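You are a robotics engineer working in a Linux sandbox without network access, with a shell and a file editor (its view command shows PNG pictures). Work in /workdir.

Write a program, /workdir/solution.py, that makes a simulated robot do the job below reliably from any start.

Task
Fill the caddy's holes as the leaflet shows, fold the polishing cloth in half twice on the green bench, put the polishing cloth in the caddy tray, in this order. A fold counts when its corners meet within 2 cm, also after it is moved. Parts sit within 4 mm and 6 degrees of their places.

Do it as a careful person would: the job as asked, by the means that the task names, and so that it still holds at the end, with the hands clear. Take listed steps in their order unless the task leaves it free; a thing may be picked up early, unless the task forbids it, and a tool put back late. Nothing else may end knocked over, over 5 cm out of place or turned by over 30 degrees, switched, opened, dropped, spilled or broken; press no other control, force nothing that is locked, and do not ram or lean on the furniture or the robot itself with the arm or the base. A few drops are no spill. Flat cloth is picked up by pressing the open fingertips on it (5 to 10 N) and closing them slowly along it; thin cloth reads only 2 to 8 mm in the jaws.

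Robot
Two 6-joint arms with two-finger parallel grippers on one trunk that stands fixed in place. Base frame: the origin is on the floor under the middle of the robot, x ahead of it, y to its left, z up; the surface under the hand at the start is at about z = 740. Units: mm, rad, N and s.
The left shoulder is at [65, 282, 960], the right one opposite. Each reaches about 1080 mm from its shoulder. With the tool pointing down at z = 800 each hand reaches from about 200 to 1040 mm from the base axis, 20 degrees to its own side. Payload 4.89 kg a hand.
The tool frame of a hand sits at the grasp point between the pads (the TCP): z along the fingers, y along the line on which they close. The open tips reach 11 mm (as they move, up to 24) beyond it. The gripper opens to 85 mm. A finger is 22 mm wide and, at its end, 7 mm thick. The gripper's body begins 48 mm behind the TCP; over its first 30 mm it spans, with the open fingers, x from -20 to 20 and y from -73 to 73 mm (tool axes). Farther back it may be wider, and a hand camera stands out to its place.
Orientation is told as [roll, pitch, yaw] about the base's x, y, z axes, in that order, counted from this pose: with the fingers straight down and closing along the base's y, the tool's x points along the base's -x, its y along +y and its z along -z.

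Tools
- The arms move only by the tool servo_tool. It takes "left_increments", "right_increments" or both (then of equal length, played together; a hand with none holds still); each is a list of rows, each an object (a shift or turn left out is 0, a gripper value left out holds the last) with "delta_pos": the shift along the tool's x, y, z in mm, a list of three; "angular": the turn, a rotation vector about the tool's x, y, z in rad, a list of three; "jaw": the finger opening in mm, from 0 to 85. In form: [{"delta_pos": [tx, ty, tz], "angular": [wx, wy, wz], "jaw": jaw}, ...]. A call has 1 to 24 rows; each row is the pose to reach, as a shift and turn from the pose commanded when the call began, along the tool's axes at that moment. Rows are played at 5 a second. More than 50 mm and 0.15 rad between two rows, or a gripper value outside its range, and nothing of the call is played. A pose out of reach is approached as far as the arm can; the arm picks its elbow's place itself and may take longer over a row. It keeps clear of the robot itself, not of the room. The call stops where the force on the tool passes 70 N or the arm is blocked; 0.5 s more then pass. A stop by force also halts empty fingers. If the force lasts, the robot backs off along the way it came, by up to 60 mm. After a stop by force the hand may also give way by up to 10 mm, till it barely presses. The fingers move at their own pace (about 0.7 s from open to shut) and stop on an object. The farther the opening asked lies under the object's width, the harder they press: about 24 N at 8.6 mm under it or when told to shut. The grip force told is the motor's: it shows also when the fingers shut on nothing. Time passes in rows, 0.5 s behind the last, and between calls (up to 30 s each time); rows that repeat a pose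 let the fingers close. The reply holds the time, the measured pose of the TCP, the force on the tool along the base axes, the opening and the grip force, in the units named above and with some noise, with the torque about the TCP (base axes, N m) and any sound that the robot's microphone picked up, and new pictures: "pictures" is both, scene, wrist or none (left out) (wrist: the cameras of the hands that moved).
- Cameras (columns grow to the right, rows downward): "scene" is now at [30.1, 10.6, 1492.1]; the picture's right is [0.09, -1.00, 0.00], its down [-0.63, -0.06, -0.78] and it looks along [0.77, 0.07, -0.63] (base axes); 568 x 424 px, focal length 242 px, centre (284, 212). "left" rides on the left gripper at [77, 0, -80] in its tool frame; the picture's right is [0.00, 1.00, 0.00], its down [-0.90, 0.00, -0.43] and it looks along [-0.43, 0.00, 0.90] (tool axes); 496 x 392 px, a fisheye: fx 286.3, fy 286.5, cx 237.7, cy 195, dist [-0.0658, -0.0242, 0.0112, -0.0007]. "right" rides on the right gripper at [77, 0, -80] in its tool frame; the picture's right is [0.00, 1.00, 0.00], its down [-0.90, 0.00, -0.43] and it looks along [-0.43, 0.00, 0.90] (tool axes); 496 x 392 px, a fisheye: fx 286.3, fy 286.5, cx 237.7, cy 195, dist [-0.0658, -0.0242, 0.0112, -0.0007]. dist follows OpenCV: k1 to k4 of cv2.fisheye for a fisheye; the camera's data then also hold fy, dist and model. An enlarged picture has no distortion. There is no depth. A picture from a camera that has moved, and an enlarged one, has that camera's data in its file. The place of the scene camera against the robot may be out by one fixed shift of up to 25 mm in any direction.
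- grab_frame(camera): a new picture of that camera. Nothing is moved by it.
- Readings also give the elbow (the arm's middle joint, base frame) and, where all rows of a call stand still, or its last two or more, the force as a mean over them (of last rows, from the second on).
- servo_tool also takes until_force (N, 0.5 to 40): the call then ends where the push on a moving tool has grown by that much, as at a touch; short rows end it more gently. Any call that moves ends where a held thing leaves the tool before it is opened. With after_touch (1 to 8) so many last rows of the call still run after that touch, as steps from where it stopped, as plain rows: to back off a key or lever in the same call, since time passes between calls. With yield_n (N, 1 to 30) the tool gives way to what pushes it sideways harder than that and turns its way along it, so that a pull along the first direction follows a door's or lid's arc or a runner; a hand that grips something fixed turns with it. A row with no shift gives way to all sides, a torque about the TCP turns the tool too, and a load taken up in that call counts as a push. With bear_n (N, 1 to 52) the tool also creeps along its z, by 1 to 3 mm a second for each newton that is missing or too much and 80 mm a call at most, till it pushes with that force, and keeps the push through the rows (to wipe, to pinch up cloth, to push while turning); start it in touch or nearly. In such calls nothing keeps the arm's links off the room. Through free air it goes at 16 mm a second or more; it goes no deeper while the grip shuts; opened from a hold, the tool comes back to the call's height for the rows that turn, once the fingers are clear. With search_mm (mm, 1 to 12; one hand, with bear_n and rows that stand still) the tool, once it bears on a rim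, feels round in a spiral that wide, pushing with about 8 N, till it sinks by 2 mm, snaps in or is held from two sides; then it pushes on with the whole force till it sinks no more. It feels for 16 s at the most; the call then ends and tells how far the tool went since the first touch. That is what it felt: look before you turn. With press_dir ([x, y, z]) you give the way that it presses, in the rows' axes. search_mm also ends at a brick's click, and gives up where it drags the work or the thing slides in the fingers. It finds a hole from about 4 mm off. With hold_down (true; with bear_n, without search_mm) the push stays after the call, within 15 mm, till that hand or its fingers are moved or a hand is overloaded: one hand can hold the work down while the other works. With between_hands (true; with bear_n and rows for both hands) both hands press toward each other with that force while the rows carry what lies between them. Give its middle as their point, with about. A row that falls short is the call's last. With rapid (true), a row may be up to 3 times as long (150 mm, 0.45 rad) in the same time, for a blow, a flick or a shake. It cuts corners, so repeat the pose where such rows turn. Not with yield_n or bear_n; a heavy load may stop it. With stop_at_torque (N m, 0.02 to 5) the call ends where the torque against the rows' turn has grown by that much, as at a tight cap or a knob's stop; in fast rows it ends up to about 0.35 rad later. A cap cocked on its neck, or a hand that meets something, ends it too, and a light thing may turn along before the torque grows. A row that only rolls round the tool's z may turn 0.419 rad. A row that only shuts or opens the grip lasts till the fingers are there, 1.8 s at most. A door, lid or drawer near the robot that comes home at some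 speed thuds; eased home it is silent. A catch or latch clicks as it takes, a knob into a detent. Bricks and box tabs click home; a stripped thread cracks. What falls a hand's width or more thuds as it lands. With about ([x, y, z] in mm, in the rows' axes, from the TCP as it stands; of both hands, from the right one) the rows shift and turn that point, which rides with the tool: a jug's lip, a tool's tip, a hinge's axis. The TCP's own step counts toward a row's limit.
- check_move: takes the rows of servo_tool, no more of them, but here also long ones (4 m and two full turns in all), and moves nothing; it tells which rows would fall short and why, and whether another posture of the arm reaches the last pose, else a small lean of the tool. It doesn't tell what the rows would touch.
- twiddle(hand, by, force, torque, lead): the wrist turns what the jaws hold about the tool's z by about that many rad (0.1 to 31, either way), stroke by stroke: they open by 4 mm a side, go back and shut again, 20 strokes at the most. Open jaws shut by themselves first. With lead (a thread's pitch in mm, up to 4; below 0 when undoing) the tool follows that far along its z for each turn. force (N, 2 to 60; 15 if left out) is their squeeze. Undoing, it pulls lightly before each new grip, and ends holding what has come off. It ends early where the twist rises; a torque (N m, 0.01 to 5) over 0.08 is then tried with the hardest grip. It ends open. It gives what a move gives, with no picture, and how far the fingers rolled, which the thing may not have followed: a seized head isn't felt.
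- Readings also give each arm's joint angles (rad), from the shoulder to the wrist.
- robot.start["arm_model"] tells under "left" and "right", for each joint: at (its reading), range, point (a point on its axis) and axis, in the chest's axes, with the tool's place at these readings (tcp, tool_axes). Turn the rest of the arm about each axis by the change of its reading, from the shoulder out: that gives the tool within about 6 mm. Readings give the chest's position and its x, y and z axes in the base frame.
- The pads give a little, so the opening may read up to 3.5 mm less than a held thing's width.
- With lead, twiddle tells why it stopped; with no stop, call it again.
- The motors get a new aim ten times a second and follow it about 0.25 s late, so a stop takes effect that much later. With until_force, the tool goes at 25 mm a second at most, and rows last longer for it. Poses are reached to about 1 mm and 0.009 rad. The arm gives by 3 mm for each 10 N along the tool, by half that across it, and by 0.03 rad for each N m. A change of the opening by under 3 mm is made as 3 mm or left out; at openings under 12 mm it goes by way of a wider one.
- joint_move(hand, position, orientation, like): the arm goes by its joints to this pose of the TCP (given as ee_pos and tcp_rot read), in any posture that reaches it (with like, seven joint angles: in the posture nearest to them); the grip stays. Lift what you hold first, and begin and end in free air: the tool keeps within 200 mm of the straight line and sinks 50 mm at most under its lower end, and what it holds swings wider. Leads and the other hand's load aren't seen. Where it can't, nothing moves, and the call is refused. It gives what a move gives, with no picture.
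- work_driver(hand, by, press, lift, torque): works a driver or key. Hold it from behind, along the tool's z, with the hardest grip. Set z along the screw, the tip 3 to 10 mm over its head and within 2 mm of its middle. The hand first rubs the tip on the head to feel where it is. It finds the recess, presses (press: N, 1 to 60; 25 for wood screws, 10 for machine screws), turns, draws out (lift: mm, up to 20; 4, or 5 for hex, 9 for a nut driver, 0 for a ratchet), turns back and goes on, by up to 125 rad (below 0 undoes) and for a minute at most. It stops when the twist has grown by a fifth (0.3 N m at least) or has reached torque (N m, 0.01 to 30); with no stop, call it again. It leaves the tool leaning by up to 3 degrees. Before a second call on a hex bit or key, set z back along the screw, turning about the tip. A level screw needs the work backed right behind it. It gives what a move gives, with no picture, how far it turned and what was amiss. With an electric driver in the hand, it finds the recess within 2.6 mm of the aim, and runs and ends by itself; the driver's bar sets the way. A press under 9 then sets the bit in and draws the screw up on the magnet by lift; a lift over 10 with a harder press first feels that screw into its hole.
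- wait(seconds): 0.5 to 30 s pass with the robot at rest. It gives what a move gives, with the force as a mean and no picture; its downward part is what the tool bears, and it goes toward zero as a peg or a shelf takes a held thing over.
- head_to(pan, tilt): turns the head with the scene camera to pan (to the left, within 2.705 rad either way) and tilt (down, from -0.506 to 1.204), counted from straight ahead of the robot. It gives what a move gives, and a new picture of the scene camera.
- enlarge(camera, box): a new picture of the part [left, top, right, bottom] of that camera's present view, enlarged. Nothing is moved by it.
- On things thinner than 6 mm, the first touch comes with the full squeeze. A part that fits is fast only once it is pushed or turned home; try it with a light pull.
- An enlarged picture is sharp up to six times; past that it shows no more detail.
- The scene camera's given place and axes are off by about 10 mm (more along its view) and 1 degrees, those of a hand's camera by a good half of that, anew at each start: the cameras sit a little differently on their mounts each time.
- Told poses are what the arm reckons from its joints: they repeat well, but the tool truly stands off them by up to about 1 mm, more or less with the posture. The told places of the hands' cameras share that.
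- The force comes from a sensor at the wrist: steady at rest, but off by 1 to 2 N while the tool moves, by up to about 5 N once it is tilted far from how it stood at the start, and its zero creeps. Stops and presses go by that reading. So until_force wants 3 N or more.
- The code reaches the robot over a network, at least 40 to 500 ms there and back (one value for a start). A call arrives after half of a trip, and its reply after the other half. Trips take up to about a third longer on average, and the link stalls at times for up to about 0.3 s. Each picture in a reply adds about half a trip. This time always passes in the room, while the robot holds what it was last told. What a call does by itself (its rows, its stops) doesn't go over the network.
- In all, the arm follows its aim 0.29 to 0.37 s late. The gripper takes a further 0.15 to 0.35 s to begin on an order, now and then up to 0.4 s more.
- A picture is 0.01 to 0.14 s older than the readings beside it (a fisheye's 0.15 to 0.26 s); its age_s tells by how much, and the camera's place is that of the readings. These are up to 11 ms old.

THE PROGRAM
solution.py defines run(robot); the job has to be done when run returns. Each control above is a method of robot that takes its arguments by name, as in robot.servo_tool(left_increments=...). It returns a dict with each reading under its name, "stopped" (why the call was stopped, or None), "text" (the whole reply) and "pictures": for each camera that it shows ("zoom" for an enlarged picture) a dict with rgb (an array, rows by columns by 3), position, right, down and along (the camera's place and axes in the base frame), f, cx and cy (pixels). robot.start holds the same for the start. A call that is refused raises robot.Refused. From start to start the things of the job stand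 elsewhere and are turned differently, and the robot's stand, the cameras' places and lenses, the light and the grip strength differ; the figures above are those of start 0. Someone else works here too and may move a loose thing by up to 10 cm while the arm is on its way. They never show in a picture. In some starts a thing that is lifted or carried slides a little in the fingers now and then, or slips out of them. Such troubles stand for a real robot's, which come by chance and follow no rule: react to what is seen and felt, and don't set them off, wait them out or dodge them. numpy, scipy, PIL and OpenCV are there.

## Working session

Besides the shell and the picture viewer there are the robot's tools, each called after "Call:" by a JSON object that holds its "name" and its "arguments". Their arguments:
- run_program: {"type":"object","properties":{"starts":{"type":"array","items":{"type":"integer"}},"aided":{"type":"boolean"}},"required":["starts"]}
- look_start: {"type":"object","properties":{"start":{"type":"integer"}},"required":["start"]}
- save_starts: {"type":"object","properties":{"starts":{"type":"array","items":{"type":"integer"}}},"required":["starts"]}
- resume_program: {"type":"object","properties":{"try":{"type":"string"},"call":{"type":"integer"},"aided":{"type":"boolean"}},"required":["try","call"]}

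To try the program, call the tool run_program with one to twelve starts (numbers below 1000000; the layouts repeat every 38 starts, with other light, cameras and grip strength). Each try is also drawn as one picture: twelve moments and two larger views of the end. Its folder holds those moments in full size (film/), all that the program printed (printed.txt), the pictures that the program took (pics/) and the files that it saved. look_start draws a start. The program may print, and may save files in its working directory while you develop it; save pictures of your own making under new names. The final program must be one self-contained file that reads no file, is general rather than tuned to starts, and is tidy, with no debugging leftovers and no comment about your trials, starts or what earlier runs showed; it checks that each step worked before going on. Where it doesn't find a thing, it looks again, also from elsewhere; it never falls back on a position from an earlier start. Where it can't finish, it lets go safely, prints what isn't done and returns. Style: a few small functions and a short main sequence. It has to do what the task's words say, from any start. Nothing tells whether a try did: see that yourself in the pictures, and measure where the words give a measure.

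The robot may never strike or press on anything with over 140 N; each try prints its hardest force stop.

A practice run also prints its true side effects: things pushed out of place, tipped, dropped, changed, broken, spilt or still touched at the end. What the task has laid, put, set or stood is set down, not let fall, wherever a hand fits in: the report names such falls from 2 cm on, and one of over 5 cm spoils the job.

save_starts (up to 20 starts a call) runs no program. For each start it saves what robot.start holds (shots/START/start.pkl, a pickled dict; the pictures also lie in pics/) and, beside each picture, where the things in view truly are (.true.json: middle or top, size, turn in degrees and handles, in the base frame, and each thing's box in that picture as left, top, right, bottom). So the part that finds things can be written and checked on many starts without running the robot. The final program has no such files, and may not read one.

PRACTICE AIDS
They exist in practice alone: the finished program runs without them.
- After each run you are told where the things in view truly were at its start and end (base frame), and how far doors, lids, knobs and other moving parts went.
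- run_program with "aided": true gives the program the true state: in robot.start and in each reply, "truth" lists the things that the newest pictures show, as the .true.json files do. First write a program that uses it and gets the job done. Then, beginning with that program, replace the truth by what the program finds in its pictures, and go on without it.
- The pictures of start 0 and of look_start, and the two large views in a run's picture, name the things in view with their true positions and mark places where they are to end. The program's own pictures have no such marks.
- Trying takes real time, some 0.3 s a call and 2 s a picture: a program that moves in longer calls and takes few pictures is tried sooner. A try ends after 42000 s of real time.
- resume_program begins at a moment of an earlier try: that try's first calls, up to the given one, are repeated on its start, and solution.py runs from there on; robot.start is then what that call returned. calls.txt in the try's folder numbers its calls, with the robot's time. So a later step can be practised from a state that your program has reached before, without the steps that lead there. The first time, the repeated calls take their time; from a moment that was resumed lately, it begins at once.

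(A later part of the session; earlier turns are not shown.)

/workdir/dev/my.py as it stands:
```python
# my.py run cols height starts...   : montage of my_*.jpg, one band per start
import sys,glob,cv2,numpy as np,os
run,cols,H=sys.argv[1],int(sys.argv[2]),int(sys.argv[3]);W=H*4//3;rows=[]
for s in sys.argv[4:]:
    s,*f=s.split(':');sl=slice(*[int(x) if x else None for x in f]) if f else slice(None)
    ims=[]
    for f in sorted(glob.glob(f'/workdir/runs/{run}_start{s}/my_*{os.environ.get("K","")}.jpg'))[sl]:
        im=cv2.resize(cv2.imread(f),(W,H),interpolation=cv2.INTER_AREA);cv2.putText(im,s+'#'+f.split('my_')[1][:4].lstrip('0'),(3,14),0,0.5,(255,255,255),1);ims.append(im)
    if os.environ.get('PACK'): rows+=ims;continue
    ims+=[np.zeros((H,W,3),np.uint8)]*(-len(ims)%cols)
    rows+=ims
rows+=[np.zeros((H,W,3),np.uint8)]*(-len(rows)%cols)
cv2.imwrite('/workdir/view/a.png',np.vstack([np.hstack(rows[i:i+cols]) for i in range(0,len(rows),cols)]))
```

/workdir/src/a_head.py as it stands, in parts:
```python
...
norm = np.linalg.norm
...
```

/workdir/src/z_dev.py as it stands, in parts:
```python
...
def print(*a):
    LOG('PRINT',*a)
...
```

Call:
{"name": "run_program", "arguments": {"starts": [1,6,7,8,11,13,14,16,17,20,25,31], "aided": true}}

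```text
start 1: the program ran to its end; ended at 550 s after 225 calls; force stops 0; side effects: pk cloth is still touched; picture: runs/038_start1/film.png
truly, at the start (base frame, mm): polishing caddy middle [732.0, -385.0, 754.0], turned -54.0 degrees; shellac bottle middle [827.0, -121.0, 798.0], turned 151.0 degrees; oil dropper middle [768.0, 4.0, 791.0], turned 133.0 degrees; beeswax jar middle [903.0, 161.0, 767.0], turned -93.0 degrees; cork block middle [791.0, 176.0, 762.0], turned 156.0 degrees; polishing cloth middle [660.0, 210.0, 758.0], its own corners [[662.0, 303.0, 741.0], [723.0, 209.0, 743.0], [606.0, 122.0, 741.0], [660.0, 145.0, 785.0]], 19% lying open; green bench top [878.0, -20.0, 740.0], turned -90.0 degrees; caddy tray top [700.0, -408.0, 746.0], turned -54.0 degrees
truly, at the end (base frame, mm): polishing caddy middle [732.0, -386.0, 754.0], turned -54.0 degrees; shellac bottle middle [776.0, -259.0, 804.0], turned 142.0 degrees; oil dropper middle [803.0, -298.0, 797.0], turned 78.0 degrees; beeswax jar middle [834.0, -343.0, 773.0], turned -130.0 degrees; cork block middle [868.0, -390.0, 768.0], turned 126.0 degrees; polishing cloth middle [866.0, 61.0, 748.0], its own corners [[862.0, 213.0, 740.0], [788.0, 94.0, 741.0], [868.0, -93.0, 758.0], [816.0, 17.0, 749.0]], 38% lying open; green bench top [878.0, -20.0, 740.0], turned -90.0 degrees; leaflet middle [1075.0, 47.0, 873.0], turned -93.0 degrees
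CRASH to lie open")
<run_path>.Trouble: the cloth does not come to lie open

real 1074

start 6: the program ran to its end; ended at 514 s after 222 calls; force stops 0; side effects: none; picture: runs/038_start6/film.png
truly, at the start (base frame, mm): polishing caddy middle [736.0, -304.0, 754.0], turned -68.0 degrees; shellac bottle middle [687.0, 294.0, 798.0], turned 48.0 degrees; oil dropper middle [812.0, -75.0, 791.0], turned 28.0 degrees; beeswax jar middle [905.0, 169.0, 767.0], turned -59.0 degrees; cork block middle [791.0, 4.0, 762.0], turned -143.0 degrees; polishing cloth middle [615.0, 138.0, 759.0], its own corners [[590.0, 236.0, 741.0], [662.0, 181.0, 744.0], [576.0, 34.0, 741.0], [648.0, 73.0, 758.0]], 20% lying open; green bench top [878.0, -120.0, 740.0], turned -90.0 degrees; caddy tray top [699.0, -318.0, 746.0], turned -68.0 degrees
truly, at the end (base frame, mm): polishing caddy middle [739.0, -305.0, 754.0], turned -68.0 degrees; shellac bottle middle [811.0, -192.0, 804.0], turned 11.0 degrees; oil dropper middle [828.0, -235.0, 797.0], turned -85.0 degrees; beeswax jar middle [848.0, -286.0, 773.0], turned -112.0 degrees; cork block middle [871.0, -341.0, 768.0], turned 112.0 degrees; polishing cloth middle [754.0, -340.0, 764.0], its own corners [[770.0, -402.0, 747.0], [769.0, -349.0, 747.0], [771.0, -375.0, 766.0], [608.0, -267.0, 747.0]], 32% lying open; green bench top [878.0, -120.0, 740.0], turned -90.0 degrees; caddy tray top [703.0, -320.0, 746.0], turned -68.0 degrees
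real 853

start 7: the program ran to its end; ended at 497 s after 191 calls; force stops 0; side effects: pk cloth is still touched; picture: runs/038_start7/film.png
truly, at the start (base frame, mm): polishing caddy middle [759.0, -244.0, 754.0], turned -88.0 degrees; shellac bottle middle [819.0, 472.0, 798.0], turned 89.0 degrees; oil dropper middle [811.0, -82.0, 791.0], turned -52.0 degrees; beeswax jar middle [752.0, 273.0, 767.0], turned 167.0 degrees; cork block middle [826.0, 194.0, 762.0], turned -76.0 degrees; polishing cloth middle [643.0, 232.0, 759.0], its own corners [[590.0, 311.0, 741.0], [674.0, 248.0, 743.0], [598.0, 126.0, 741.0], [687.0, 162.0, 767.0]], 17% lying open; green bench top [878.0, 30.0, 740.0], turned -90.0 degrees; caddy tray top [720.0, -246.0, 746.0], turned -88.0 degrees
truly, at the end (base frame, mm): polishing caddy middle [759.0, -241.0, 754.0], turned -90.0 degrees; shellac bottle middle [867.0, -162.0, 804.0], turned 31.0 degrees; oil dropper middle [869.0, -211.0, 797.0], turned 7.0 degrees; polishing cloth middle [780.0, 110.0, 745.0], its own corners [[639.0, 235.0, 741.0], [866.0, 249.0, 762.0], [932.0, -7.0, 763.0], [658.0, -39.0, 740.0]], 84% lying open; green bench top [878.0, 30.0, 740.0], turned -90.0 degrees; caddy tray top [720.0, -241.0, 746.0], turned -90.0 degrees; leaflet middle [1065.0, -68.0, 873.0], turned -90.0 degrees
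CRASH sed the cloth")
<run_path>.Trouble: the fingers have missed the cloth

real 756

start 8: the program ran to its end; ended at 621 s after 286 calls; force stops 0; side effects: none; picture: runs/038_start8/film.png
truly, at the start (base frame, mm): polishing caddy middle [760.0, -347.0, 754.0], turned -49.0 degrees; shellac bottle middle [858.0, -40.0, 798.0], turned -110.0 degrees; oil dropper middle [781.0, 127.0, 791.0], turned -106.0 degrees; beeswax jar middle [984.0, 183.0, 767.0], turned 77.0 degrees; cork block middle [806.0, 207.0, 762.0], turned 166.0 degrees; polishing cloth middle [636.0, 135.0, 758.0], its own corners [[593.0, 227.0, 741.0], [682.0, 177.0, 741.0], [608.0, 34.0, 741.0], [636.0, 56.0, 757.0]], 18% lying open; green bench top [878.0, -20.0, 740.0], turned -90.0 degrees; caddy tray top [730.0, -372.0, 746.0], turned -49.0 degrees
truly, at the end (base frame, mm): polishing caddy middle [759.0, -348.0, 754.0], turned -49.0 degrees; shellac bottle middle [791.0, -218.0, 804.0], turned -131.0 degrees; oil dropper middle [771.0, -135.0, 754.0], turned -25.0 degrees; beeswax jar middle [984.0, 183.0, 767.0], turned 77.0 degrees; cork block middle [806.0, 207.0, 762.0], turned 166.0 degrees; polishing cloth middle [636.0, 135.0, 758.0], its own corners [[593.0, 227.0, 741.0], [682.0, 177.0, 741.0], [608.0, 34.0, 741.0], [636.0, 56.0, 757.0]], 18% lying open; green bench top [878.0, -20.0, 740.0], turned -90.0 degrees; caddy tray top [730.0, -373.0, 746.0], turned -49.0 degrees; leaflet middle [1117.0, -112.0, 873.0], turned -90.0 degrees
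CRASH  in its hole")
<run_path>.Trouble: the oil dropper is not in its hole

real 622

start 11: the program did not end by itself; ended at 57 s after 18 calls; force stops 0; side effects: none; picture: runs/038_start11/film.png
truly, at the start (base frame, mm): polishing caddy middle [796.0, -263.0, 754.0], turned 82.0 degrees; shellac bottle middle [790.0, 194.0, 798.0], turned -120.0 degrees; oil dropper middle [685.0, -47.0, 791.0], turned -140.0 degrees; beeswax jar middle [877.0, -41.0, 767.0], turned -114.0 degrees; cork block middle [902.0, 344.0, 762.0], turned 93.0 degrees; polishing cloth middle [653.0, 227.0, 757.0], its own corners [[639.0, 335.0, 741.0], [710.0, 241.0, 743.0], [632.0, 116.0, 741.0], [662.0, 146.0, 762.0]], 20% lying open; green bench top [878.0, -20.0, 740.0], turned -90.0 degrees; caddy tray top [835.0, -268.0, 746.0], turned 82.0 degrees
truly, at the end (base frame, mm): polishing caddy middle [796.0, -263.0, 754.0], turned 82.0 degrees; shellac bottle middle [790.0, 194.0, 798.0], turned -120.0 degrees; oil dropper middle [685.0, -47.0, 791.0], turned -140.0 degrees; beeswax jar middle [877.0, -41.0, 767.0], turned -114.0 degrees; cork block middle [902.0, 344.0, 762.0], turned 93.0 degrees; polishing cloth middle [653.0, 227.0, 757.0], its own corners [[639.0, 335.0, 741.0], [710.0, 241.0, 743.0], [632.0, 116.0, 741.0], [662.0, 146.0, 762.0]], 20% lying open; green bench top [878.0, -20.0, 740.0], turned -90.0 degrees; caddy tray top [835.0, -268.0, 746.0], turned 82.0 degrees

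start 13: the program ran to its end; ended at 424 s after 183 calls; force stops 0; side effects: pk cloth is still touched; picture: runs/038_start13/film.png
truly, at the start (base frame, mm): polishing caddy middle [748.0, -189.0, 754.0], turned 132.0 degrees; shellac bottle middle [877.0, 179.0, 798.0], turned 40.0 degrees; oil dropper middle [965.0, 218.0, 791.0], turned 133.0 degrees; beeswax jar middle [703.0, 410.0, 767.0], turned 91.0 degrees; cork block middle [895.0, 268.0, 762.0], turned -11.0 degrees; polishing cloth middle [619.0, 186.0, 755.0], its own corners [[584.0, 304.0, 741.0], [661.0, 225.0, 742.0], [622.0, 45.0, 741.0], [608.0, 105.0, 762.0]], 24% lying open; green bench top [878.0, -20.0, 740.0], turned -90.0 degrees; caddy tray top [777.0, -163.0, 746.0], turned 132.0 degrees
truly, at the end (base frame, mm): polishing caddy middle [748.0, -189.0, 754.0], turned 132.0 degrees; oil dropper middle [687.0, -283.0, 797.0], turned 84.0 degrees; beeswax jar middle [650.0, -243.0, 773.0], turned 46.0 degrees; cork block middle [899.0, 266.0, 762.0], turned -17.0 degrees; polishing cloth middle [826.0, 185.0, 750.0], its own corners [[855.0, 322.0, 758.0], [705.0, 317.0, 741.0], [729.0, 42.0, 768.0], [890.0, 80.0, 741.0]], 63% lying open; green bench top [878.0, -20.0, 740.0], turned -90.0 degrees; caddy tray top [777.0, -163.0, 746.0], turned 132.0 degrees; leaflet middle [1051.0, -122.0, 873.0], turned -91.0 degrees
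CRASH to lie open")
<run_path>.Trouble: the cloth does not come to lie open

real 936

start 14: the program ran to its end; ended at 470 s after 209 calls; force stops 0; side effects: pk cloth is still touched; picture: runs/038_start14/film.png
truly, at the start (base frame, mm): polishing caddy middle [823.0, -288.0, 754.0], turned -126.0 degrees; shellac bottle middle [844.0, 43.0, 798.0], turned -90.0 degrees; oil dropper middle [745.0, -7.0, 791.0], turned 153.0 degrees; beeswax jar middle [842.0, 176.0, 767.0], turned -139.0 degrees; cork block middle [944.0, 366.0, 762.0], turned -63.0 degrees; polishing cloth middle [717.0, 276.0, 757.0], its own corners [[722.0, 374.0, 741.0], [770.0, 291.0, 742.0], [653.0, 176.0, 741.0], [668.0, 196.0, 757.0]], 20% lying open; green bench top [928.0, 80.0, 740.0], turned -90.0 degrees; caddy tray top [791.0, -265.0, 746.0], turned -126.0 degrees
truly, at the end (base frame, mm): polishing caddy middle [820.0, -285.0, 754.0], turned -126.0 degrees; shellac bottle middle [956.0, -286.0, 804.0], turned -112.0 degrees; oil dropper middle [925.0, -324.0, 797.0], turned 176.0 degrees; beeswax jar middle [894.0, -370.0, 773.0], turned -164.0 degrees; polishing cloth middle [918.0, 64.0, 749.0], its own corners [[919.0, 232.0, 753.0], [830.0, 39.0, 741.0], [931.0, -93.0, 741.0], [874.0, -10.0, 742.0]], 34% lying open; green bench top [928.0, 80.0, 740.0], turned -90.0 degrees; caddy tray top [789.0, -262.0, 746.0], turned -126.0 degrees; leaflet middle [1173.0, 57.0, 873.0], turned -93.0 degrees
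CRASH to lie open")
<run_path>.Trouble: the cloth does not come to lie open

real 896

start 16: the program ran to its end; ended at 540 s after 220 calls; force stops 0; side effects: pk cloth is still touched; picture: runs/038_start16/film.png
truly, at the start (base frame, mm): polishing caddy middle [789.0, -386.0, 754.0], turned -110.0 degrees; shellac bottle middle [847.0, -80.0, 798.0], turned -2.0 degrees; oil dropper middle [783.0, -180.0, 791.0], turned 67.0 degrees; beeswax jar middle [990.0, 134.0, 767.0], turned 23.0 degrees; cork block middle [843.0, 168.0, 762.0], turned 100.0 degrees; polishing cloth middle [741.0, 147.0, 758.0], its own corners [[694.0, 250.0, 741.0], [788.0, 184.0, 743.0], [724.0, 36.0, 751.0], [709.0, 40.0, 741.0]], 28% lying open; green bench top [928.0, -70.0, 740.0], turned -90.0 degrees; caddy tray top [752.0, -372.0, 746.0], turned -110.0 degrees
truly, at the end (base frame, mm): polishing caddy middle [789.0, -385.0, 754.0], turned -110.0 degrees; shellac bottle middle [918.0, -348.0, 804.0], turned -22.0 degrees; polishing cloth middle [899.0, 73.0, 753.0], its own corners [[788.0, 108.0, 749.0], [921.0, -61.0, 753.0], [938.0, 39.0, 741.0], [914.0, 140.0, 746.0]], 32% lying open; green bench top [928.0, -70.0, 740.0], turned -90.0 degrees; caddy tray top [752.0, -372.0, 746.0], turned -110.0 degrees; leaflet middle [1158.0, -164.0, 873.0], turned -97.0 degrees
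CRASH to lie open")
<run_path>.Trouble: the cloth does not come to lie open

real 996

start 17: the program did not end by itself; ended at 109 s after 37 calls; force stops 0; side effects: none; picture: runs/038_start17/film.png
truly, at the start (base frame, mm): polishing caddy middle [784.0, -255.0, 754.0], turned 89.0 degrees; shellac bottle middle [850.0, -33.0, 798.0], turned -73.0 degrees; oil dropper middle [979.0, 49.0, 791.0], turned 31.0 degrees; beeswax jar middle [792.0, 148.0, 767.0], turned -33.0 degrees; cork block middle [908.0, 193.0, 762.0], turned -3.0 degrees; polishing cloth middle [689.0, 327.0, 761.0], its own corners [[635.0, 410.0, 741.0], [724.0, 376.0, 741.0], [654.0, 218.0, 741.0], [708.0, 222.0, 769.0]], 19% lying open; green bench top [928.0, 80.0, 740.0], turned -90.0 degrees; caddy tray top [822.0, -256.0, 746.0], turned 89.0 degrees
truly, at the end (base frame, mm): polishing caddy middle [785.0, -257.0, 754.0], turned 88.0 degrees; shellac bottle middle [674.0, -331.0, 804.0], turned -90.0 degrees; oil dropper middle [979.0, 49.0, 791.0], turned 31.0 degrees; beeswax jar middle [792.0, 148.0, 767.0], turned -33.0 degrees; cork block middle [908.0, 193.0, 762.0], turned -3.0 degrees; polishing cloth middle [689.0, 327.0, 761.0], its own corners [[635.0, 410.0, 741.0], [724.0, 376.0, 741.0], [654.0, 218.0, 741.0], [708.0, 222.0, 769.0]], 19% lying open; green bench top [928.0, 80.0, 740.0], turned -90.0 degrees; caddy tray top [824.0, -258.0, 746.0], turned 88.0 degrees; leaflet middle [1155.0, 10.0, 873.0], turned -93.0 degrees

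start 20: the program ran to its end; ended at 303 s after 119 calls; force stops 2, the hardest at 94 N; side effects: pk cloth is still touched; picture: runs/038_start20/film.png
truly, at the start (base frame, mm): polishing caddy middle [799.0, -206.0, 754.0], turned 52.0 degrees; shellac bottle middle [908.0, 217.0, 798.0], turned -162.0 degrees; oil dropper middle [1005.0, 275.0, 791.0], turned 15.0 degrees; beeswax jar middle [920.0, 126.0, 767.0], turned -31.0 degrees; cork block middle [813.0, 424.0, 762.0], turned 0.0 degrees; polishing cloth middle [670.0, 174.0, 755.0], its own corners [[632.0, 269.0, 741.0], [715.0, 208.0, 742.0], [642.0, 58.0, 741.0], [657.0, 91.0, 755.0]], 22% lying open; green bench top [928.0, -20.0, 740.0], turned -90.0 degrees; caddy tray top [830.0, -230.0, 746.0], turned 52.0 degrees
truly, at the end (base frame, mm): polishing caddy middle [799.0, -206.0, 754.0], turned 52.0 degrees; shellac bottle middle [665.0, -203.0, 804.0], turned 164.0 degrees; oil dropper middle [694.0, -164.0, 797.0], turned -113.0 degrees; beeswax jar middle [728.0, -120.0, 773.0], turned 6.0 degrees; cork block middle [766.0, -74.0, 768.0], turned 52.0 degrees; polishing cloth middle [705.0, 102.0, 1064.0], its own corners [[700.0, 137.0, 1228.0], [742.0, 164.0, 1001.0], [666.0, 101.0, 883.0], [737.0, 124.0, 1015.0]], 11% lying open; green bench top [928.0, -20.0, 740.0], turned -90.0 degrees; caddy tray top [830.0, -230.0, 746.0], turned 52.0 degrees
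CRASH ) (hand on the other arm); the commanded pose is now the measured one

real 470

start 25: the program ran to its end; ended at 652 s after 247 calls; force stops 0; side effects: pk cloth is still touched; picture: runs/038_start25/film.png
truly, at the start (base frame, mm): polishing caddy middle [846.0, -262.0, 754.0], turned 3.0 degrees; shellac bottle middle [834.0, 170.0, 798.0], turned 147.0 degrees; oil dropper middle [942.0, 80.0, 791.0], turned -180.0 degrees; beeswax jar middle [841.0, 250.0, 767.0], turned -89.0 degrees; cork block middle [913.0, 230.0, 762.0], turned -160.0 degrees; polishing cloth middle [674.0, 175.0, 756.0], its own corners [[641.0, 272.0, 741.0], [719.0, 194.0, 741.0], [641.0, 63.0, 741.0], [658.0, 84.0, 770.0]], 20% lying open; green bench top [928.0, -70.0, 740.0], turned -90.0 degrees; caddy tray top [849.0, -301.0, 746.0], turned 3.0 degrees
truly, at the end (base frame, mm): polishing caddy middle [824.0, -265.0, 754.0], turned 6.0 degrees; shellac bottle middle [735.0, -165.0, 804.0], turned 153.0 degrees; oil dropper middle [783.0, -160.0, 797.0], turned 152.0 degrees; beeswax jar middle [838.0, -156.0, 782.0], turned -92.0 degrees; cork block middle [896.0, -149.0, 768.0], turned -175.0 degrees; polishing cloth middle [939.0, 132.0, 752.0], its own corners [[912.0, -39.0, 762.0], [884.0, 32.0, 743.0], [928.0, 266.0, 740.0], [876.0, 185.0, 742.0]], 31% lying open; green bench top [928.0, -70.0, 740.0], turned -90.0 degrees; leaflet middle [1124.0, -35.0, 873.0], turned -102.0 degrees
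CRASH to lie open")
<run_path>.Trouble: the cloth does not come to lie open

real 1199

start 31: the program ran to its end; ended at 591 s after 238 calls; force stops 0; side effects: pk cloth is still touched; picture: runs/038_start31/film.png
truly, at the start (base frame, mm): polishing caddy middle [864.0, -282.0, 754.0], turned -170.0 degrees; shellac bottle middle [765.0, 25.0, 798.0], turned -101.0 degrees; oil dropper middle [922.0, 148.0, 791.0], turned 137.0 degrees; beeswax jar middle [856.0, 296.0, 767.0], turned 123.0 degrees; cork block middle [960.0, -31.0, 762.0], turned 13.0 degrees; polishing cloth middle [731.0, 244.0, 757.0], its own corners [[710.0, 345.0, 741.0], [780.0, 268.0, 742.0], [702.0, 135.0, 741.0], [694.0, 159.0, 766.0]], 21% lying open; green bench top [978.0, -20.0, 740.0], turned -90.0 degrees; caddy tray top [857.0, -243.0, 746.0], turned -170.0 degrees
truly, at the end (base frame, mm): polishing caddy middle [864.0, -282.0, 754.0], turned -170.0 degrees; shellac bottle middle [960.0, -374.0, 804.0], turned -137.0 degrees; polishing cloth middle [800.0, 24.0, 776.0], its own corners [[709.0, 66.0, 741.0], [766.0, 70.0, 836.0], [767.0, 68.0, 864.0], [795.0, 118.0, 757.0]], 25% lying open; green bench top [978.0, -20.0, 740.0], turned -90.0 degrees; caddy tray top [857.0, -243.0, 746.0], turned -170.0 degrees; leaflet middle [1193.0, -39.0, 873.0], turned -91.0 degrees
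CRASH )
<run_path>.Trouble: a corner of the cloth is not where it should be

real 1126
```

```bash
cd /workdir; K=s python3 dev/my.py 038 8 180 1 6 7 8 11 13 14 16 17 20 25 31; grep -e PRINT -e SITE runs/038*/log.txt | cut -c10-150
```

```text
start1/log.txt:SITE 537.0 -90
start13/log.txt:SITE 537.0 43.81
start14/log.txt:PRINT Trying again: stopped in row 5 (right hand): the held thing left the tool; the commanded pose is now the measured one
start14/log.txt:SITE 587.0 -58.43
start14/log.txt:PRINT Trying again: the fingers have missed the cloth
start14/log.txt:PRINT Trying again: the fingers have missed the cloth
start14/log.txt:PRINT Trying again: the fingers have missed the cloth
start16/log.txt:SITE 592.0 -90
start16/log.txt:PRINT Trying again: the fingers have missed the cloth
start20/log.txt:SITE 587.0 22.51
start20/log.txt:PRINT Trying again: stopped in row 17 (right hand): the force on the tool passed its limit at 75 N (the readings are from aft
start25/log.txt:PRINT Trying again: the beeswax jar does not go into its hole
start25/log.txt:SITE 592.0 -32.83
start25/log.txt:PRINT Trying again: the fingers have missed the cloth
start31/log.txt:SITE 637.0 -64.84
start6/log.txt:SITE 537.0 -59.25
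start7/log.txt:SITE 542.0 -31.75
start7/log.txt:PRINT Trying again: the fingers have missed the cloth
start8/log.txt:PRINT Trying again: stopped in row 8 (right hand): the held thing left the tool; the commanded pose is now the measured one
start8/log.txt:PRINT Trying again: the hand met something on its way down to the oil dropper
start8/log.txt:PRINT Trying again: the hand met something on its way down to the oil dropper
start8/log.txt:PRINT Trying again: the hand met something on its way down to the oil dropper
start8/log.txt:PRINT Trying again: the hand met something on its way down to the oil dropper
start8/log.txt:PRINT Trying again: the hand met something on its way down to the oil dropper
start8/log.txt:PRINT Trying again: the hand met something on its way down to the oil dropper
start8/log.txt:PRINT Trying again: the hand met something on its way down to the oil dropper
start8/log.txt:PRINT Trying again: the hand met something on its way down to the oil dropper
start8/log.txt:PRINT Trying again: the hand met something on its way down to the oil dropper
start8/log.txt:PRINT Trying again: the hand met something on its way down to the oil dropper
start8/log.txt:PRINT Trying again: the hand met something on its way down to the oil dropper
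start8/log.txt:PRINT Trying again: the hand met something on its way down to the oil dropper
start8/log.txt:PRINT Trying again: the hand met something on its way down to the oil dropper
start8/log.txt:PRINT Trying again: the hand met something on its way down to the oil dropper
start8/log.txt:PRINT Trying again: the hand met something on its way down to the oil dropper
start8/log.txt:PRINT Trying again: the hand met something on its way down to the oil dropper
start8/log.txt:PRINT Trying again: the hand met something on its way down to the oil dropper
start8/log.txt:PRINT Trying again: the hand met something on its way down to the oil dropper
start8/log.txt:PRINT Trying again: the hand met something on its way down to the oil dropper
start8/log.txt:PRINT Trying again: the hand met something on its way down to the oil dropper
start8/log.txt:PRINT Trying again: the hand met something on its way down to the oil dropper
start8/log.txt:PRINT Trying again: the hand met something on its way down to the oil dropper
```

View /workdir/view/a.png

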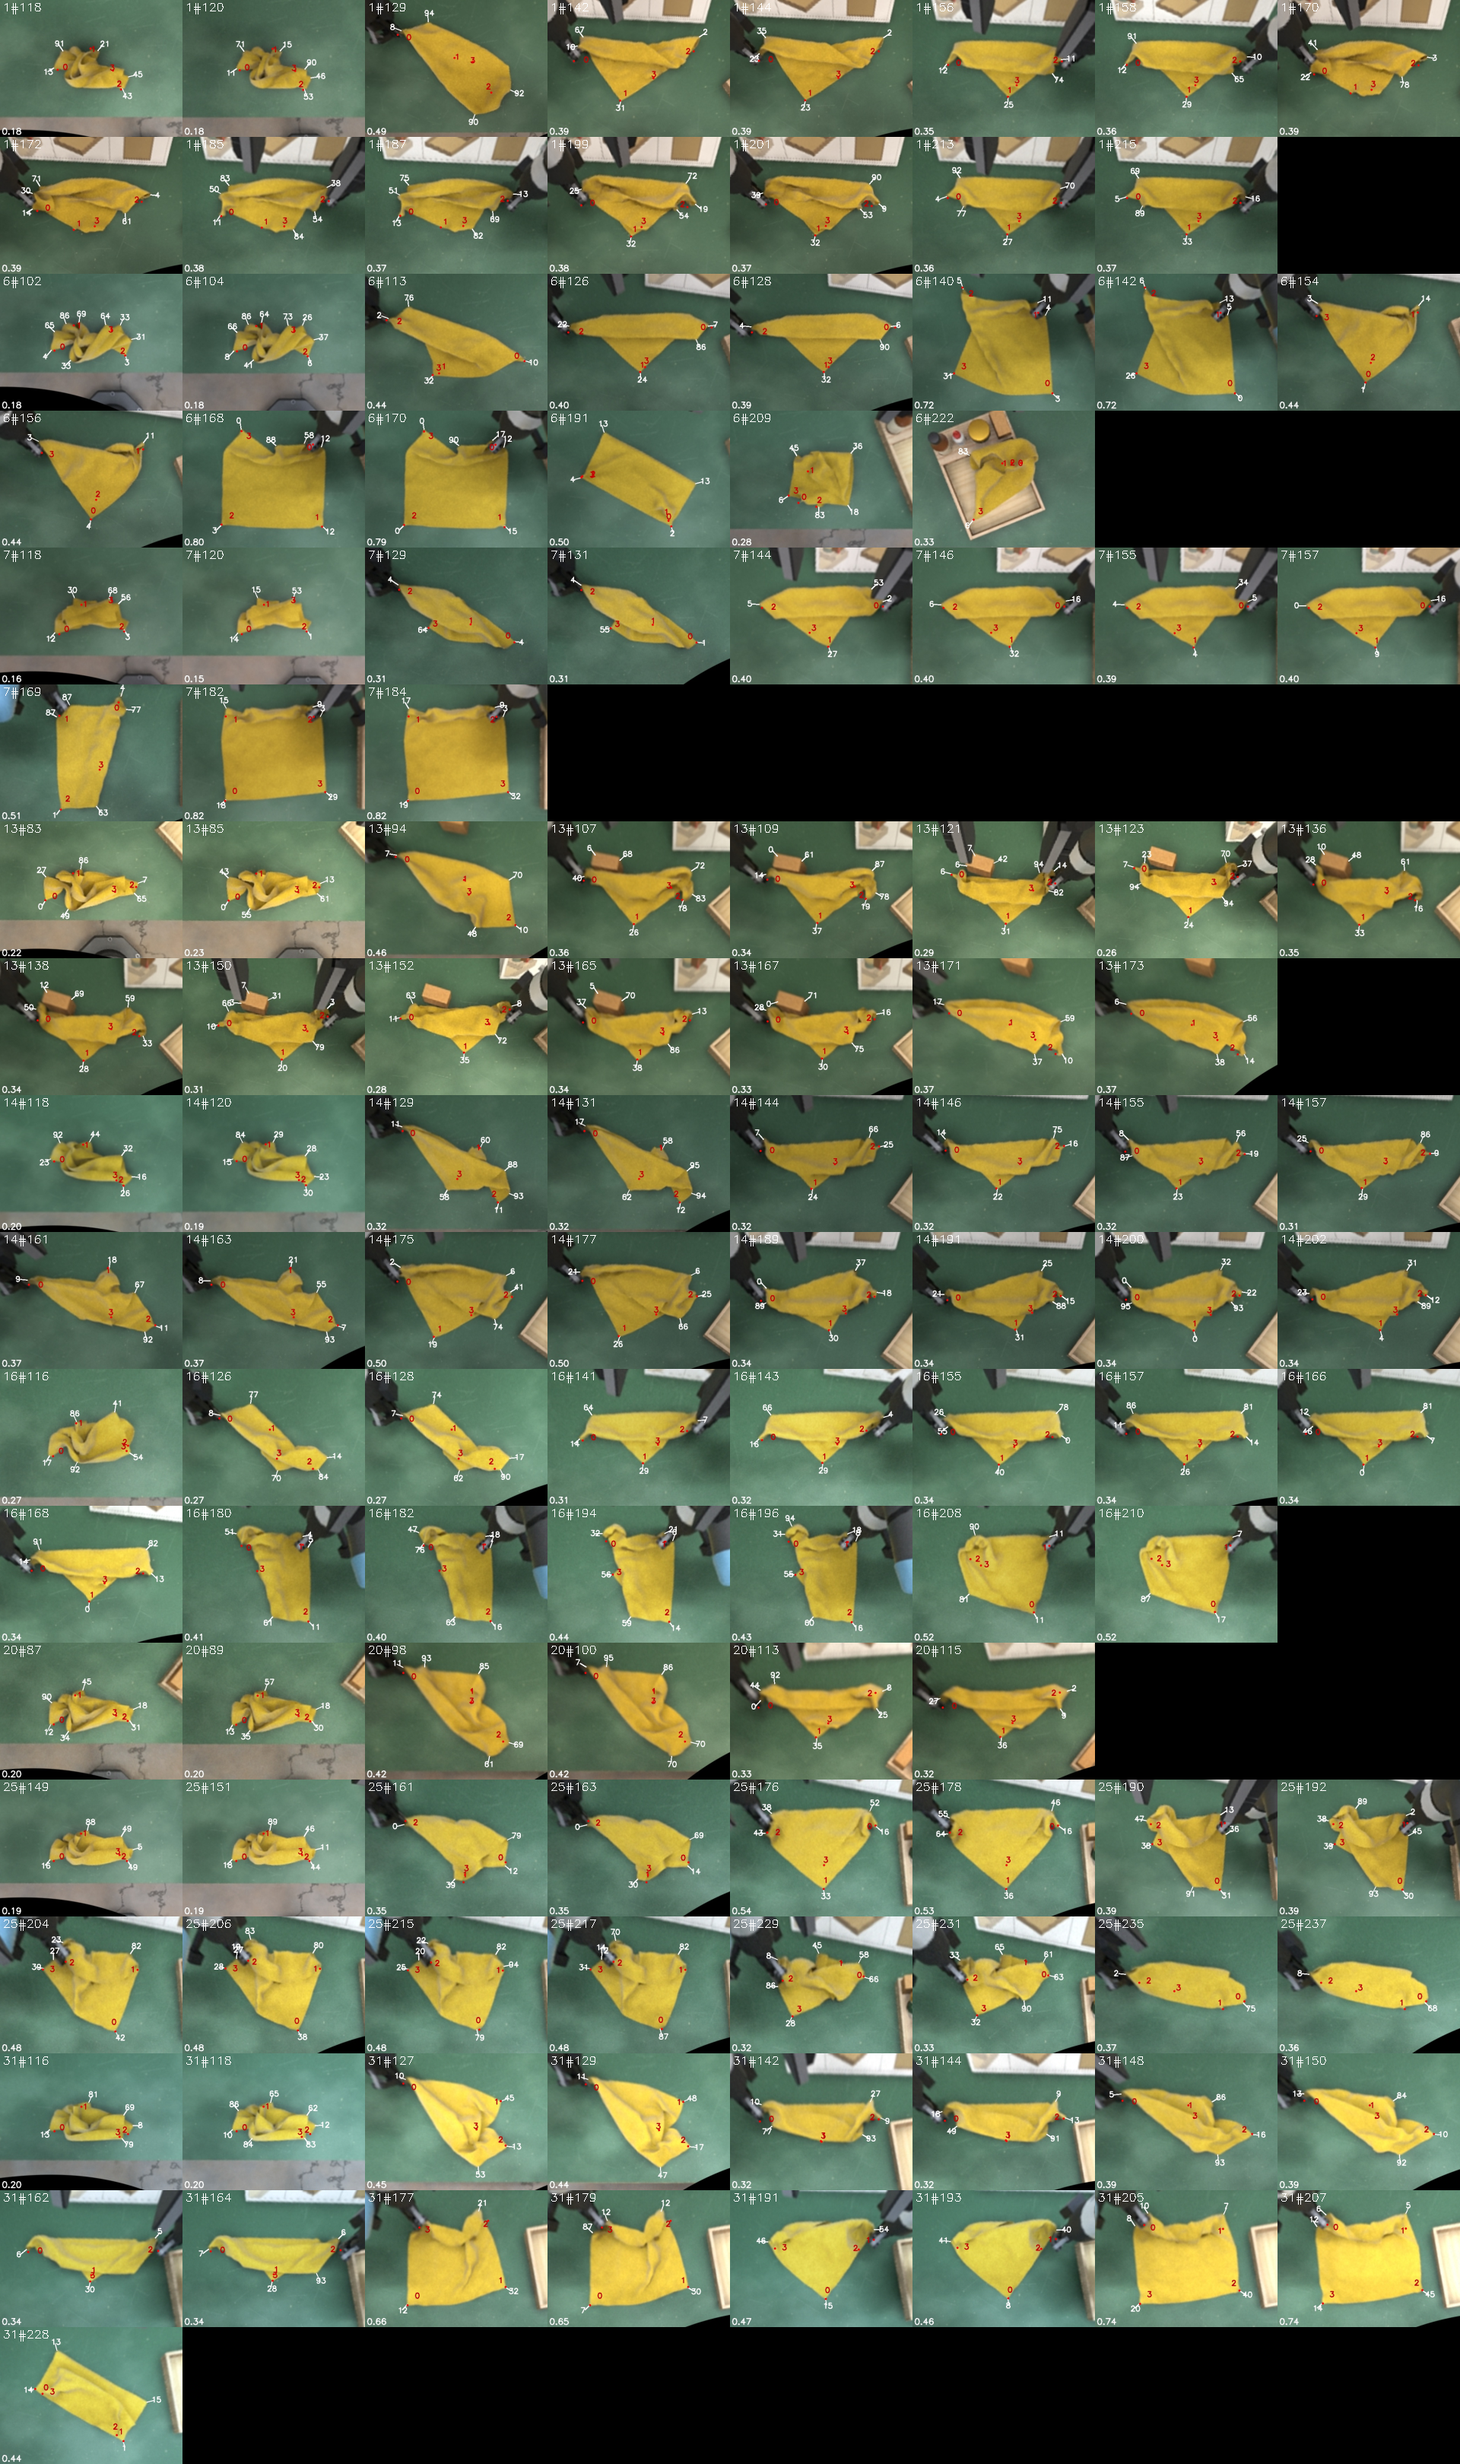

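```bash
cd /workdir && for s in 11 17; do tail -n 2 runs/038_start$s/log.txt | cut -c1-200; cat runs/038_start$s/printed.txt; tail -n 2 runs/038_start$s/calls.txt; ls runs/038_start$s; done; free -g; cat /sys/fs/cgroup/memory.max /sys/fs/cgroup/memory.peak /sys/fs/cgroup/memory.events 2>/dev/null; dmesg 2>/dev/null | tail -3; grep -v 'TRUE' runs/038_start20/log.txt | grep -A4 '#115 ' | cut -c1-330; for s in 7 14 16 25; do grep -B7 'missed' runs/038_start$s/log.txt | grep -e CLOSE -e bear_n -e 'TRUE polishing cloth'| cut -c1-150; done
```

```text
  #17 servo t=55.9/148 R8 [789.4 194.0 815.5] [  0 -20  30] F[-0.4 0.2 0.2] w68.4 g0 {'until_force': 6}
  #18 servo t=57.0/149 R1 [789.5 194.0 815.5] [  0 -20  30] F[-0.2 0.3 0.4] w68.0 g0 {'pictures': 'wrist'}
17 55.9 s servo_tool
18 57.0 s servo_tool
calls.txt
film
film.png
log.txt
mounts.pkl
pics
printed.txt
solution.py
  #36 servo t=107.6/214 L8 [979.7 49.0 801.7] [  0 -30 -15] F[-1.3 -0.3 -0.3] w52.4 g0 {'until_force': 6}
  #37 servo t=108.5/215 L1 [979.7 48.9 801.9] [  0 -30 -15] F[-1.4 -0.4 -0.3] w52.4 g0 {'pictures': 'wrist'}
36 107.6 s servo_tool
37 108.5 s servo_tool
calls.txt
film
film.png
log.txt
mounts.pkl
pics
printed.txt
solution.py
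               total        used        free      shared  buff/cache   available
Mem:               3           0           3           0           0           3
Swap:              0           0           0
  #115 servo t=291.6/443 R1 [769.3 88.0 1145.5] [  0 -17  27] F[-0.5 0.7 -1.1] w44.5 g0 {'pictures': 'wrist'}
SHEET 0.32 (909,-1) d9 (960,-20) d2 (939,343) d27 (828,169) d36
DOUBTS {'left': np.float64(23.311440213382422), 'right': np.float64(69.37783396591628)} ['left']
  #116 servo t=295.9/453 L24 [729.8 162.8 1103.4] [ -8  -1 -72] F[5.9 4.1 0.9] w2.0 g6  left hand out of reach, approached as far as the arm can: row 16 (row 16: the arm would meet the other arm; short by 37.0 mm and 0.052 rad) stops so far: 1, the hardest at 75 N stopped in row 17 (right hand): the force on the tool passed its 
PRINT Trying again: stopped in row 17 (right hand): the force on the tool passed its limit at 75 N (the readings are from after the stop) (hand on the other arm); the commanded pose is now the measured one
CLOSE [760.3 103.9] (760,104) d12 off[ 2. 66.]
  #151 servo t=396.1/535 L14 [763.8 105.6 763.7] [ 0  0 18] F[-2.0 1.0 8.5] w0.0 g25 {'bear_n': 7}
      TRUE polishing cloth [[872, -51, 765], [764, 106, 740], [869, 294, 741], [798, 158, 746]] 0.39 768.0
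      TRUE polishing cloth [[919, 253, 750], [811, 108, 741], [932, -85, 746], [881, 41, 742]] 0.31 781.0
CLOSE [851.5  20. ] (852,21) d86 off[35. 96.]
      TRUE polishing cloth [[919, 253, 750], [811, 108, 741], [924, -85, 746], [881, 41, 742]] 0.31 781.0
  #151 servo t=334.7/512 R14 [855.8 23.6 765.1] [ 0  0 34] F[-1.0 -1.3 7.0] w0.0 g4 {'bear_n': 7}
      TRUE polishing cloth [[918, 253, 751], [812, 104, 741], [903, -83, 745], [879, 38, 741]] 0.3 784.0
      TRUE polishing cloth [[919, 232, 753], [835, 38, 742], [931, -92, 741], [883, -10, 741]] 0.33 783.0
CLOSE [834.6  35.9] (835,37) d16 off[ 1. 68.]
  #196 servo t=442.8/820 R14 [837.6 38.6 763.3] [ 0  0 15] F[-1.3 0.9 6.9] w0.4 g2 {'bear_n': 7}
      TRUE polishing cloth [[919, 232, 753], [838, 40, 740], [931, -92, 741], [876, -10, 742]] 0.33 783.0
CLOSE [830.6  37.8] (831,38) d0 off[ 1. 65.]
  #207 servo t=466.1/885 R14 [835.0 39.1 763.7] [ 0  0 15] F[0.0 -0.9 7.6] w0.0 g25 {'bear_n': 7}
      TRUE polishing cloth [[919, 232, 753], [835, 40, 740], [931, -93, 741], [875, -10, 742]] 0.33 783.0
CLOSE [831.7  55.1] (833,55) d21 off[ 2. 65.]
      TRUE polishing cloth [[918, 221, 750], [831, 56, 742], [910, -97, 741], [882, 12, 742]] 0.36 776.0
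  #162 servo t=392.8/614 R14 [836.2 54.2 764.1] [ 0  0 -4] F[0.6 -1.2 7.5] w0.0 g28 {'bear_n': 7}
      TRUE polishing cloth [[918, 221, 751], [836, 55, 740], [910, -97, 741], [882, 13, 742]] 0.35 776.0
CLOSE [730.6  69.2] (730,69) d26 off[  2. 186.]
  #211 servo t=562.8/895 R14 [733.1 71.2 764.0] [ 0  0 24] F[-1.7 -1.1 8.4] w0.3 g1 {'bear_n': 7}
      TRUE polishing cloth [[746, 86, 749], [905, 5, 742], [928, 210, 751], [906, 275, 742]] 0.47 793.0
```

```bash
cd /workdir && cat > dev/pinches.py <<'EOF'
import glob,re,sys,ast,numpy as np
for f in sorted(glob.glob(f'/workdir/runs/{sys.argv[1]}*/log.txt')):
    L=open(f).read().split('\n');C=None;on=sys.argv[1]!='038';out=[]
    for i,l in enumerate(L):
        on|=l.startswith('SITE')
        if 'TRUE polishing cloth' in l: C=np.array(ast.literal_eval(l[l.index('[['):l.index(']]')+2]),float)+0.5
        if l.startswith('CLOSE'): C0=C
        if on and "'bear_n': 7" in l:
            for h,x,y,z,yaw,w in re.findall(r'([LR])\d+ \[(\S+) (\S+) (\S+)\] \[ *\S+ +\S+ +(\S+)\].*? w(\S+) g',l):
                p=np.array([float(x),float(y)]);a=np.radians(float(yaw));d=p-C0[:,:2];j=np.linalg.norm(d,axis=1).argmin()
                if np.linalg.norm(d[j])<22 and C0[j,2]<float(sys.argv[2]): out.append(f"{h}{l.split()[0]} in{d[j]@(np.cos(a),np.sin(a)):.0f} lat{d[j]@(-np.sin(a),np.cos(a)):.0f} z{C0[j,2]-740:.0f} w{w}")
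    print(f.split('/')[3],' | '.join(out))
EOF
python3 dev/pinches.py 038 745; grep -v 'TRUE [^p]' runs/038_start6/log.txt | grep -A200 '#170 ' | grep -v -e caddy -e enlar -e pictures | sed -E 's/      TRUE polishing cloth/   T/; s/servo t=[0-9.]+\/[0-9]+ //; s/([0-9]{2,})\.[0-9]/\1/g; s/, /,/g; s/ F\[[^]]*\]//g' | uniq | cut -c1-130; K=z PACK=1 python3 dev/my.py 038 4 330 6:0:12
```

```text
038_start1 L#125 in-0 lat7 z2 w1.9 | L#192 in4 lat-2 z2 w1.6
038_start11 
038_start13 L#90 in5 lat0 z2 w2.0 | R#114 in5 lat1 z2 w10.6
038_start14 L#125 in-4 lat10 z2 w2.0 | R#196 in2 lat-0 z2 w0.4 | R#207 in3 lat-1 z2 w0.0
038_start16 L#121 in-1 lat11 z2 w33.9 | L#122 in-1 lat11 z2 w1.6 | L#148 in-1 lat5 z2 w1.6 | R#162 in5 lat-2 z2 w0.0 | R#173 in5 lat-2 z2 w1.3
038_start17 
038_start20 L#94 in-0 lat4 z2 w2.0
038_start25 R#168 in-4 lat11 z2 w1.8 | R#183 in4 lat1 z2 w1.0 | L#197 in-2 lat1 z2 w2.1
038_start31 L#123 in-1 lat8 z2 w1.6 | R#134 in1 lat3 z2 w1.6 | R#155 in4 lat1 z2 w1.9 | L#169 in4 lat-0 z2 w0.6 | R#184 in4 lat1 z2 w1.9 | L#198 in5 lat1 z4 w1.3 | L#214 in4 lat1 z2 w1.3 | L#233 in9 lat1 z2 w1.6
038_start6 L#109 in3 lat-2 z2 w1.5 | R#118 in5 lat-0 z2 w1.5 | R#133 in4 lat0 z2 w1.2 | L#147 in5 lat0 z2 w1.2 | R#161 in5 lat-0 z4 w1.5 | R#177 in3 lat-0 z2 w1.5 | L#196 in8 lat-2 z4 w2.0
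038_start7 L#125 in4 lat-2 z2 w1.6 | R#136 in3 lat-0 z4 w1.6 | L#151 in5 lat-2 z4 w0.0 | L#162 in5 lat-2 z2 w1.6 | L#191 in6 lat-1 z2 w1.6 | R#191 in2 lat-1 z2 w0.0
038_start8 
SHEET 0.79 (883,-7) d17 (914,188) d0 (640,245) d0 (863,-39) d12 (638,-42) d15 (867,89) d90
  #171 R2 [863 -20 773] [ 0  0 45] w44 g0 
   T [[902,-12,749],[635,-41,741],[641,246,747],[908,189,756]] 0.81 767
  #172 R5 [862 -21 903] [-1 -1 45] w44 g0 
   T [[903,-12,749],[635,-41,741],[641,246,747],[908,189,756]] 0.81 767
  #173 L9 [639 243 850] [  0   0 -44] w44 g0 R9 [638 -41 850] [ 0  0 48] w44 g0 
  #174 L1 [639 243 850] [  0   0 -44] w44 g0 R1 [637 -41 850] [ 0  0 48] w44 g0 
CLOSE [639 245] (643,244) d0 off[  3. 270.]
CLOSE [637 -41] (636,-41) d2 off[  1. 268.]
  #176 L6 [645 241 765] [  0   0 -49] w44 g0 R6 [638 -39 765] [ 0  0 46] w44 g0 
  #177 L14 [644 240 764] [  0   0 -49] w1.5 g35 R14 [638 -38 764] [ 0  0 46] w1.5 g4 {'bear_n': 7}
   T [[903,-12,749],[642,-34,741],[643,243,753],[908,189,756]] 0.8 767
  #178 L16 [526 369 1078] [  0   0 -75] w1.2 g35 R16 [395 140 1079] [ 0  0 15] w1.5 g5 
   T [[385,131,789],[400,141,1056],[525,372,1067],[550,361,796]] 0.19 1069
   T [[381,135,789],[400,141,1056],[526,372,1067],[551,363,796]] 0.19 1069
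  #180 L24 [830 193 936] [  0   0 -75] w1.2 g34 R24 [698 -36 939] [ 0  0 15] w1.5 g5 
   T [[595,5,744],[705,-35,915],[830,197,926],[735,262,741]] 0.49 928
  #181 L7 [786 218 858] [  0   0 -75] w1.2 g35 R7 [655 -11 859] [ 0  0 15] w1.5 g5 
   T [[595,5,744],[661,-10,836],[785,222,848],[735,262,741]] 0.54 850
   T [[595,5,744],[661,-10,836],[786,222,848],[735,262,741]] 0.54 850
   T [[595,5,744],[661,-10,836],[786,222,847],[735,262,741]] 0.54 850
CLOSE [717. 267.] (734,259) d0 off[ 3. 64.]
CLOSE [577.   24] (597,6) d1 off[ 2. 66.]
FREE [ 18 142.    2. ] [  26 -146    2. ] 2645
  #184 L5 [760 233 803] [  0   0 -73] w1.2 g34 R5 [633 -2.0 803] [ 0  0 16] w1.5 g5 
   T [[595,5,744],[639,-1,780],[760,237,792],[735,262,741]] 0.52 794
   T [[595,5,744],[639,-1,780],[759,237,792],[735,262,741]] 0.52 794
CLOSE [734 259] (734,260) d0 off[ 2. 34.]
CLOSE [597   5.8] (598,6) d2 off[ 4. 41.]
FREE [ -0.4 144   2. ] [   0.8 -143    2. ] 2645
  #186 L4 [729 251 772] [  0   0 -73] w1.2 g35 R4 [602 14 771] [ 0  0 17] w1.5 g5 
   T [[595,5,744],[608,16,748],[729,254,761],[735,262,741]] 0.51 766
  #187 L2 [729 251 772] [  0   0 -73] w28 g0 R2 [602 14 771] [ 0  0 17] w27 g0 
   T [[595,5,744],[611,13,748],[739,258,756],[735,262,741]] 0.51 765
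  #188 L5 [729 250 901] [  0   0 -73] w28 g0 R5 [602 14 902] [ 0  0 17] w27 g0 
   T [[595,5,744],[611,13,748],[738,259,751],[735,262,741]] 0.51 765
  #190 L13 [728 103 1172] [  0   6 -15] w28 g0 R13 [542 -521 1118] [0 0 0] w27 g0 
SHEET 0.5 (596,6) d2 (734,261) d4 (864,197) d13 (717,-64) d13
  #192 L16 [595 6.6 850] [ 0  0 19] w28 g0 R16 [715 -63 852] [  0   0 105] w27 g0 
  #193 L1 [595 6.6 850] [ 0  0 19] w44 g0 R1 [715 -63 852] [  0   0 105] w44 g0 
CLOSE [596   6.3] (596,5) d1 off[ 1. 17.]
CLOSE [716 -64] (718,-65) d4 off[133. 142.]
  #195 L6 [603 6.9 765] [ 0  0 19] w44 g0 R6 [717 -59 765] [  0   0 105] w44 g0 
  #196 L14 [603 6.7 764] [ 0  0 19] w2.0 g3 R14 [716 -58 764] [  0   0 105] w2.0 g4 {'bear_n': 7}
   T [[601,6,742],[619,-2,753],[739,256,751],[736,259,741]] 0.48 765
  #197 L12 [541 89 1078] [  0   0 -45] w1.5 g35 R12 [540 -37 1077] [ 0  0 45] w2.0 g5 
   T [[540,92,1056],[604,47,1013],[574,19,763],[581,97,799]] 0.1 1070
   T [[540,92,1057],[601,50,1014],[583,21,764],[582,100,800]] 0.11 1070
  #199 L24 [662 89 859] [  0   0 -45] w1.5 g35 R24 [663 -36 859] [ 0  0 45] w2.0 g4 
   T [[660,91,837],[748,37,796],[592,7,741],[624,91,749]] 0.28 850
   T [[660,91,837],[738,42,788],[592,7,741],[624,91,749]] 0.28 850
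   T [[660,91,837],[738,43,788],[592,7,741],[624,91,749]] 0.28 850
CLOSE [577.   96] (625,88) d8 off[ 3. 35.]
CLOSE [577. -45.] (606,-79) d4 off[ 88. 171.]
FREE [48. 62.  2.] [  29 -105    2. ] 1259
  #202 L5 [657 64 803] [  0   0 -51] w1.5 g34 R5 [643 -63 803] [ 0  0 39] w2.0 g4 
   T [[656,68,781],[701,37,745],[592,8,742],[619,93,749]] 0.28 794
   T [[656,68,781],[701,38,745],[592,8,741],[619,93,749]] 0.28 795
CLOSE [625.   87] (620,89) d5 off[ 4. 42.]
CLOSE [606 -79] (607,-78) d2 off[ 88. 149.]
FREE [-5.4 84  2. ] [  0.6 -83.    2. ] 1259
  #204 L5 [617 69 772] [  0   0 -50] w1.5 g35 R5 [608 -59 772] [ 0  0 41] w2.0 g4 
   T [[616,72,750],[693,39,742],[590,17,741],[622,96,749]] 0.28 772
  #205 L2 [617 69 772] [  0   0 -50] w28 g0 R2 [608 -58 772] [ 0  0 41] w28 g0 
   T [[607,63,741],[691,40,742],[590,17,742],[622,96,749]] 0.29 771
  #206 L5 [618 69 902] [  0   0 -50] w28 g0 R5 [607 -59 902] [ 0  0 41] w28 g0 
   T [[601,68,741],[691,41,742],[590,17,741],[622,96,749]] 0.29 771
  #208 L12 [669 18 1172] [  0   6 -22] w28 g0 R12 [539 -520 1120] [0 0 0] w28 g0 
SHEET 0.28 (622,95) d6 (594,-73) d18 (744,-82) d36 (736,72) d45 (589,10) d83
TRAY [np.float64(0.4),np.float64(1.4),np.float64(14),np.float64(3.8)]
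  #210 L16 [541 519 1118] [0 0 0] w28 g0 R16 [648 58 850] [  0   0 -56] w28 g0 
  #211 R1 [648 57 850] [  0   0 -56] w44 g0 
CLOSE [622  95] (624,94) d5 off[ 3. 35.]
  #213 R6 [630 86 764] [  0   0 -56] w44 g0 
   T [[601,68,740],[691,41,742],[590,17,741],[621,97,744]] 0.29 771
  #214 R14 [631 86 765] [  0  -1 -56] w2.0 g35 {'bear_n': 7}
   T [[612,83,741],[692,47,744],[594,31,741],[623,99,749]] 0.27 773
  #215 R24 [786 -357 1104] [  0   0 -23] w1.5 g35 
   T [[784,-426,841],[767,-344,751],[781,-347,829],[773,-351,1089]] 0.13 1092
   T [[789,-410,837],[767,-344,751],[777,-334,831],[773,-351,1088]] 0.13 1091
  #217 R23 [616 -281 781] [  0   0 -23] w1.5 g35 
   T [[770,-402,747],[769,-349,747],[771,-375,764],[603,-275,766]] 0.31 808
  #218 R2 [616 -281 781] [  0   0 -23] w27 g0 
   T [[770,-402,747],[769,-349,747],[771,-375,766],[608,-267,747]] 0.32 807
  #219 R5 [616 -281 912] [  0   0 -23] w27 g0 
  #221 L7 [540 520 1120] [0 0 0] w28 g0 R7 [763 -323 1167] [ 0 11 -3] w27 g0 
SHEET 0.33 (609,-268) d6 (792,-255) d83
```

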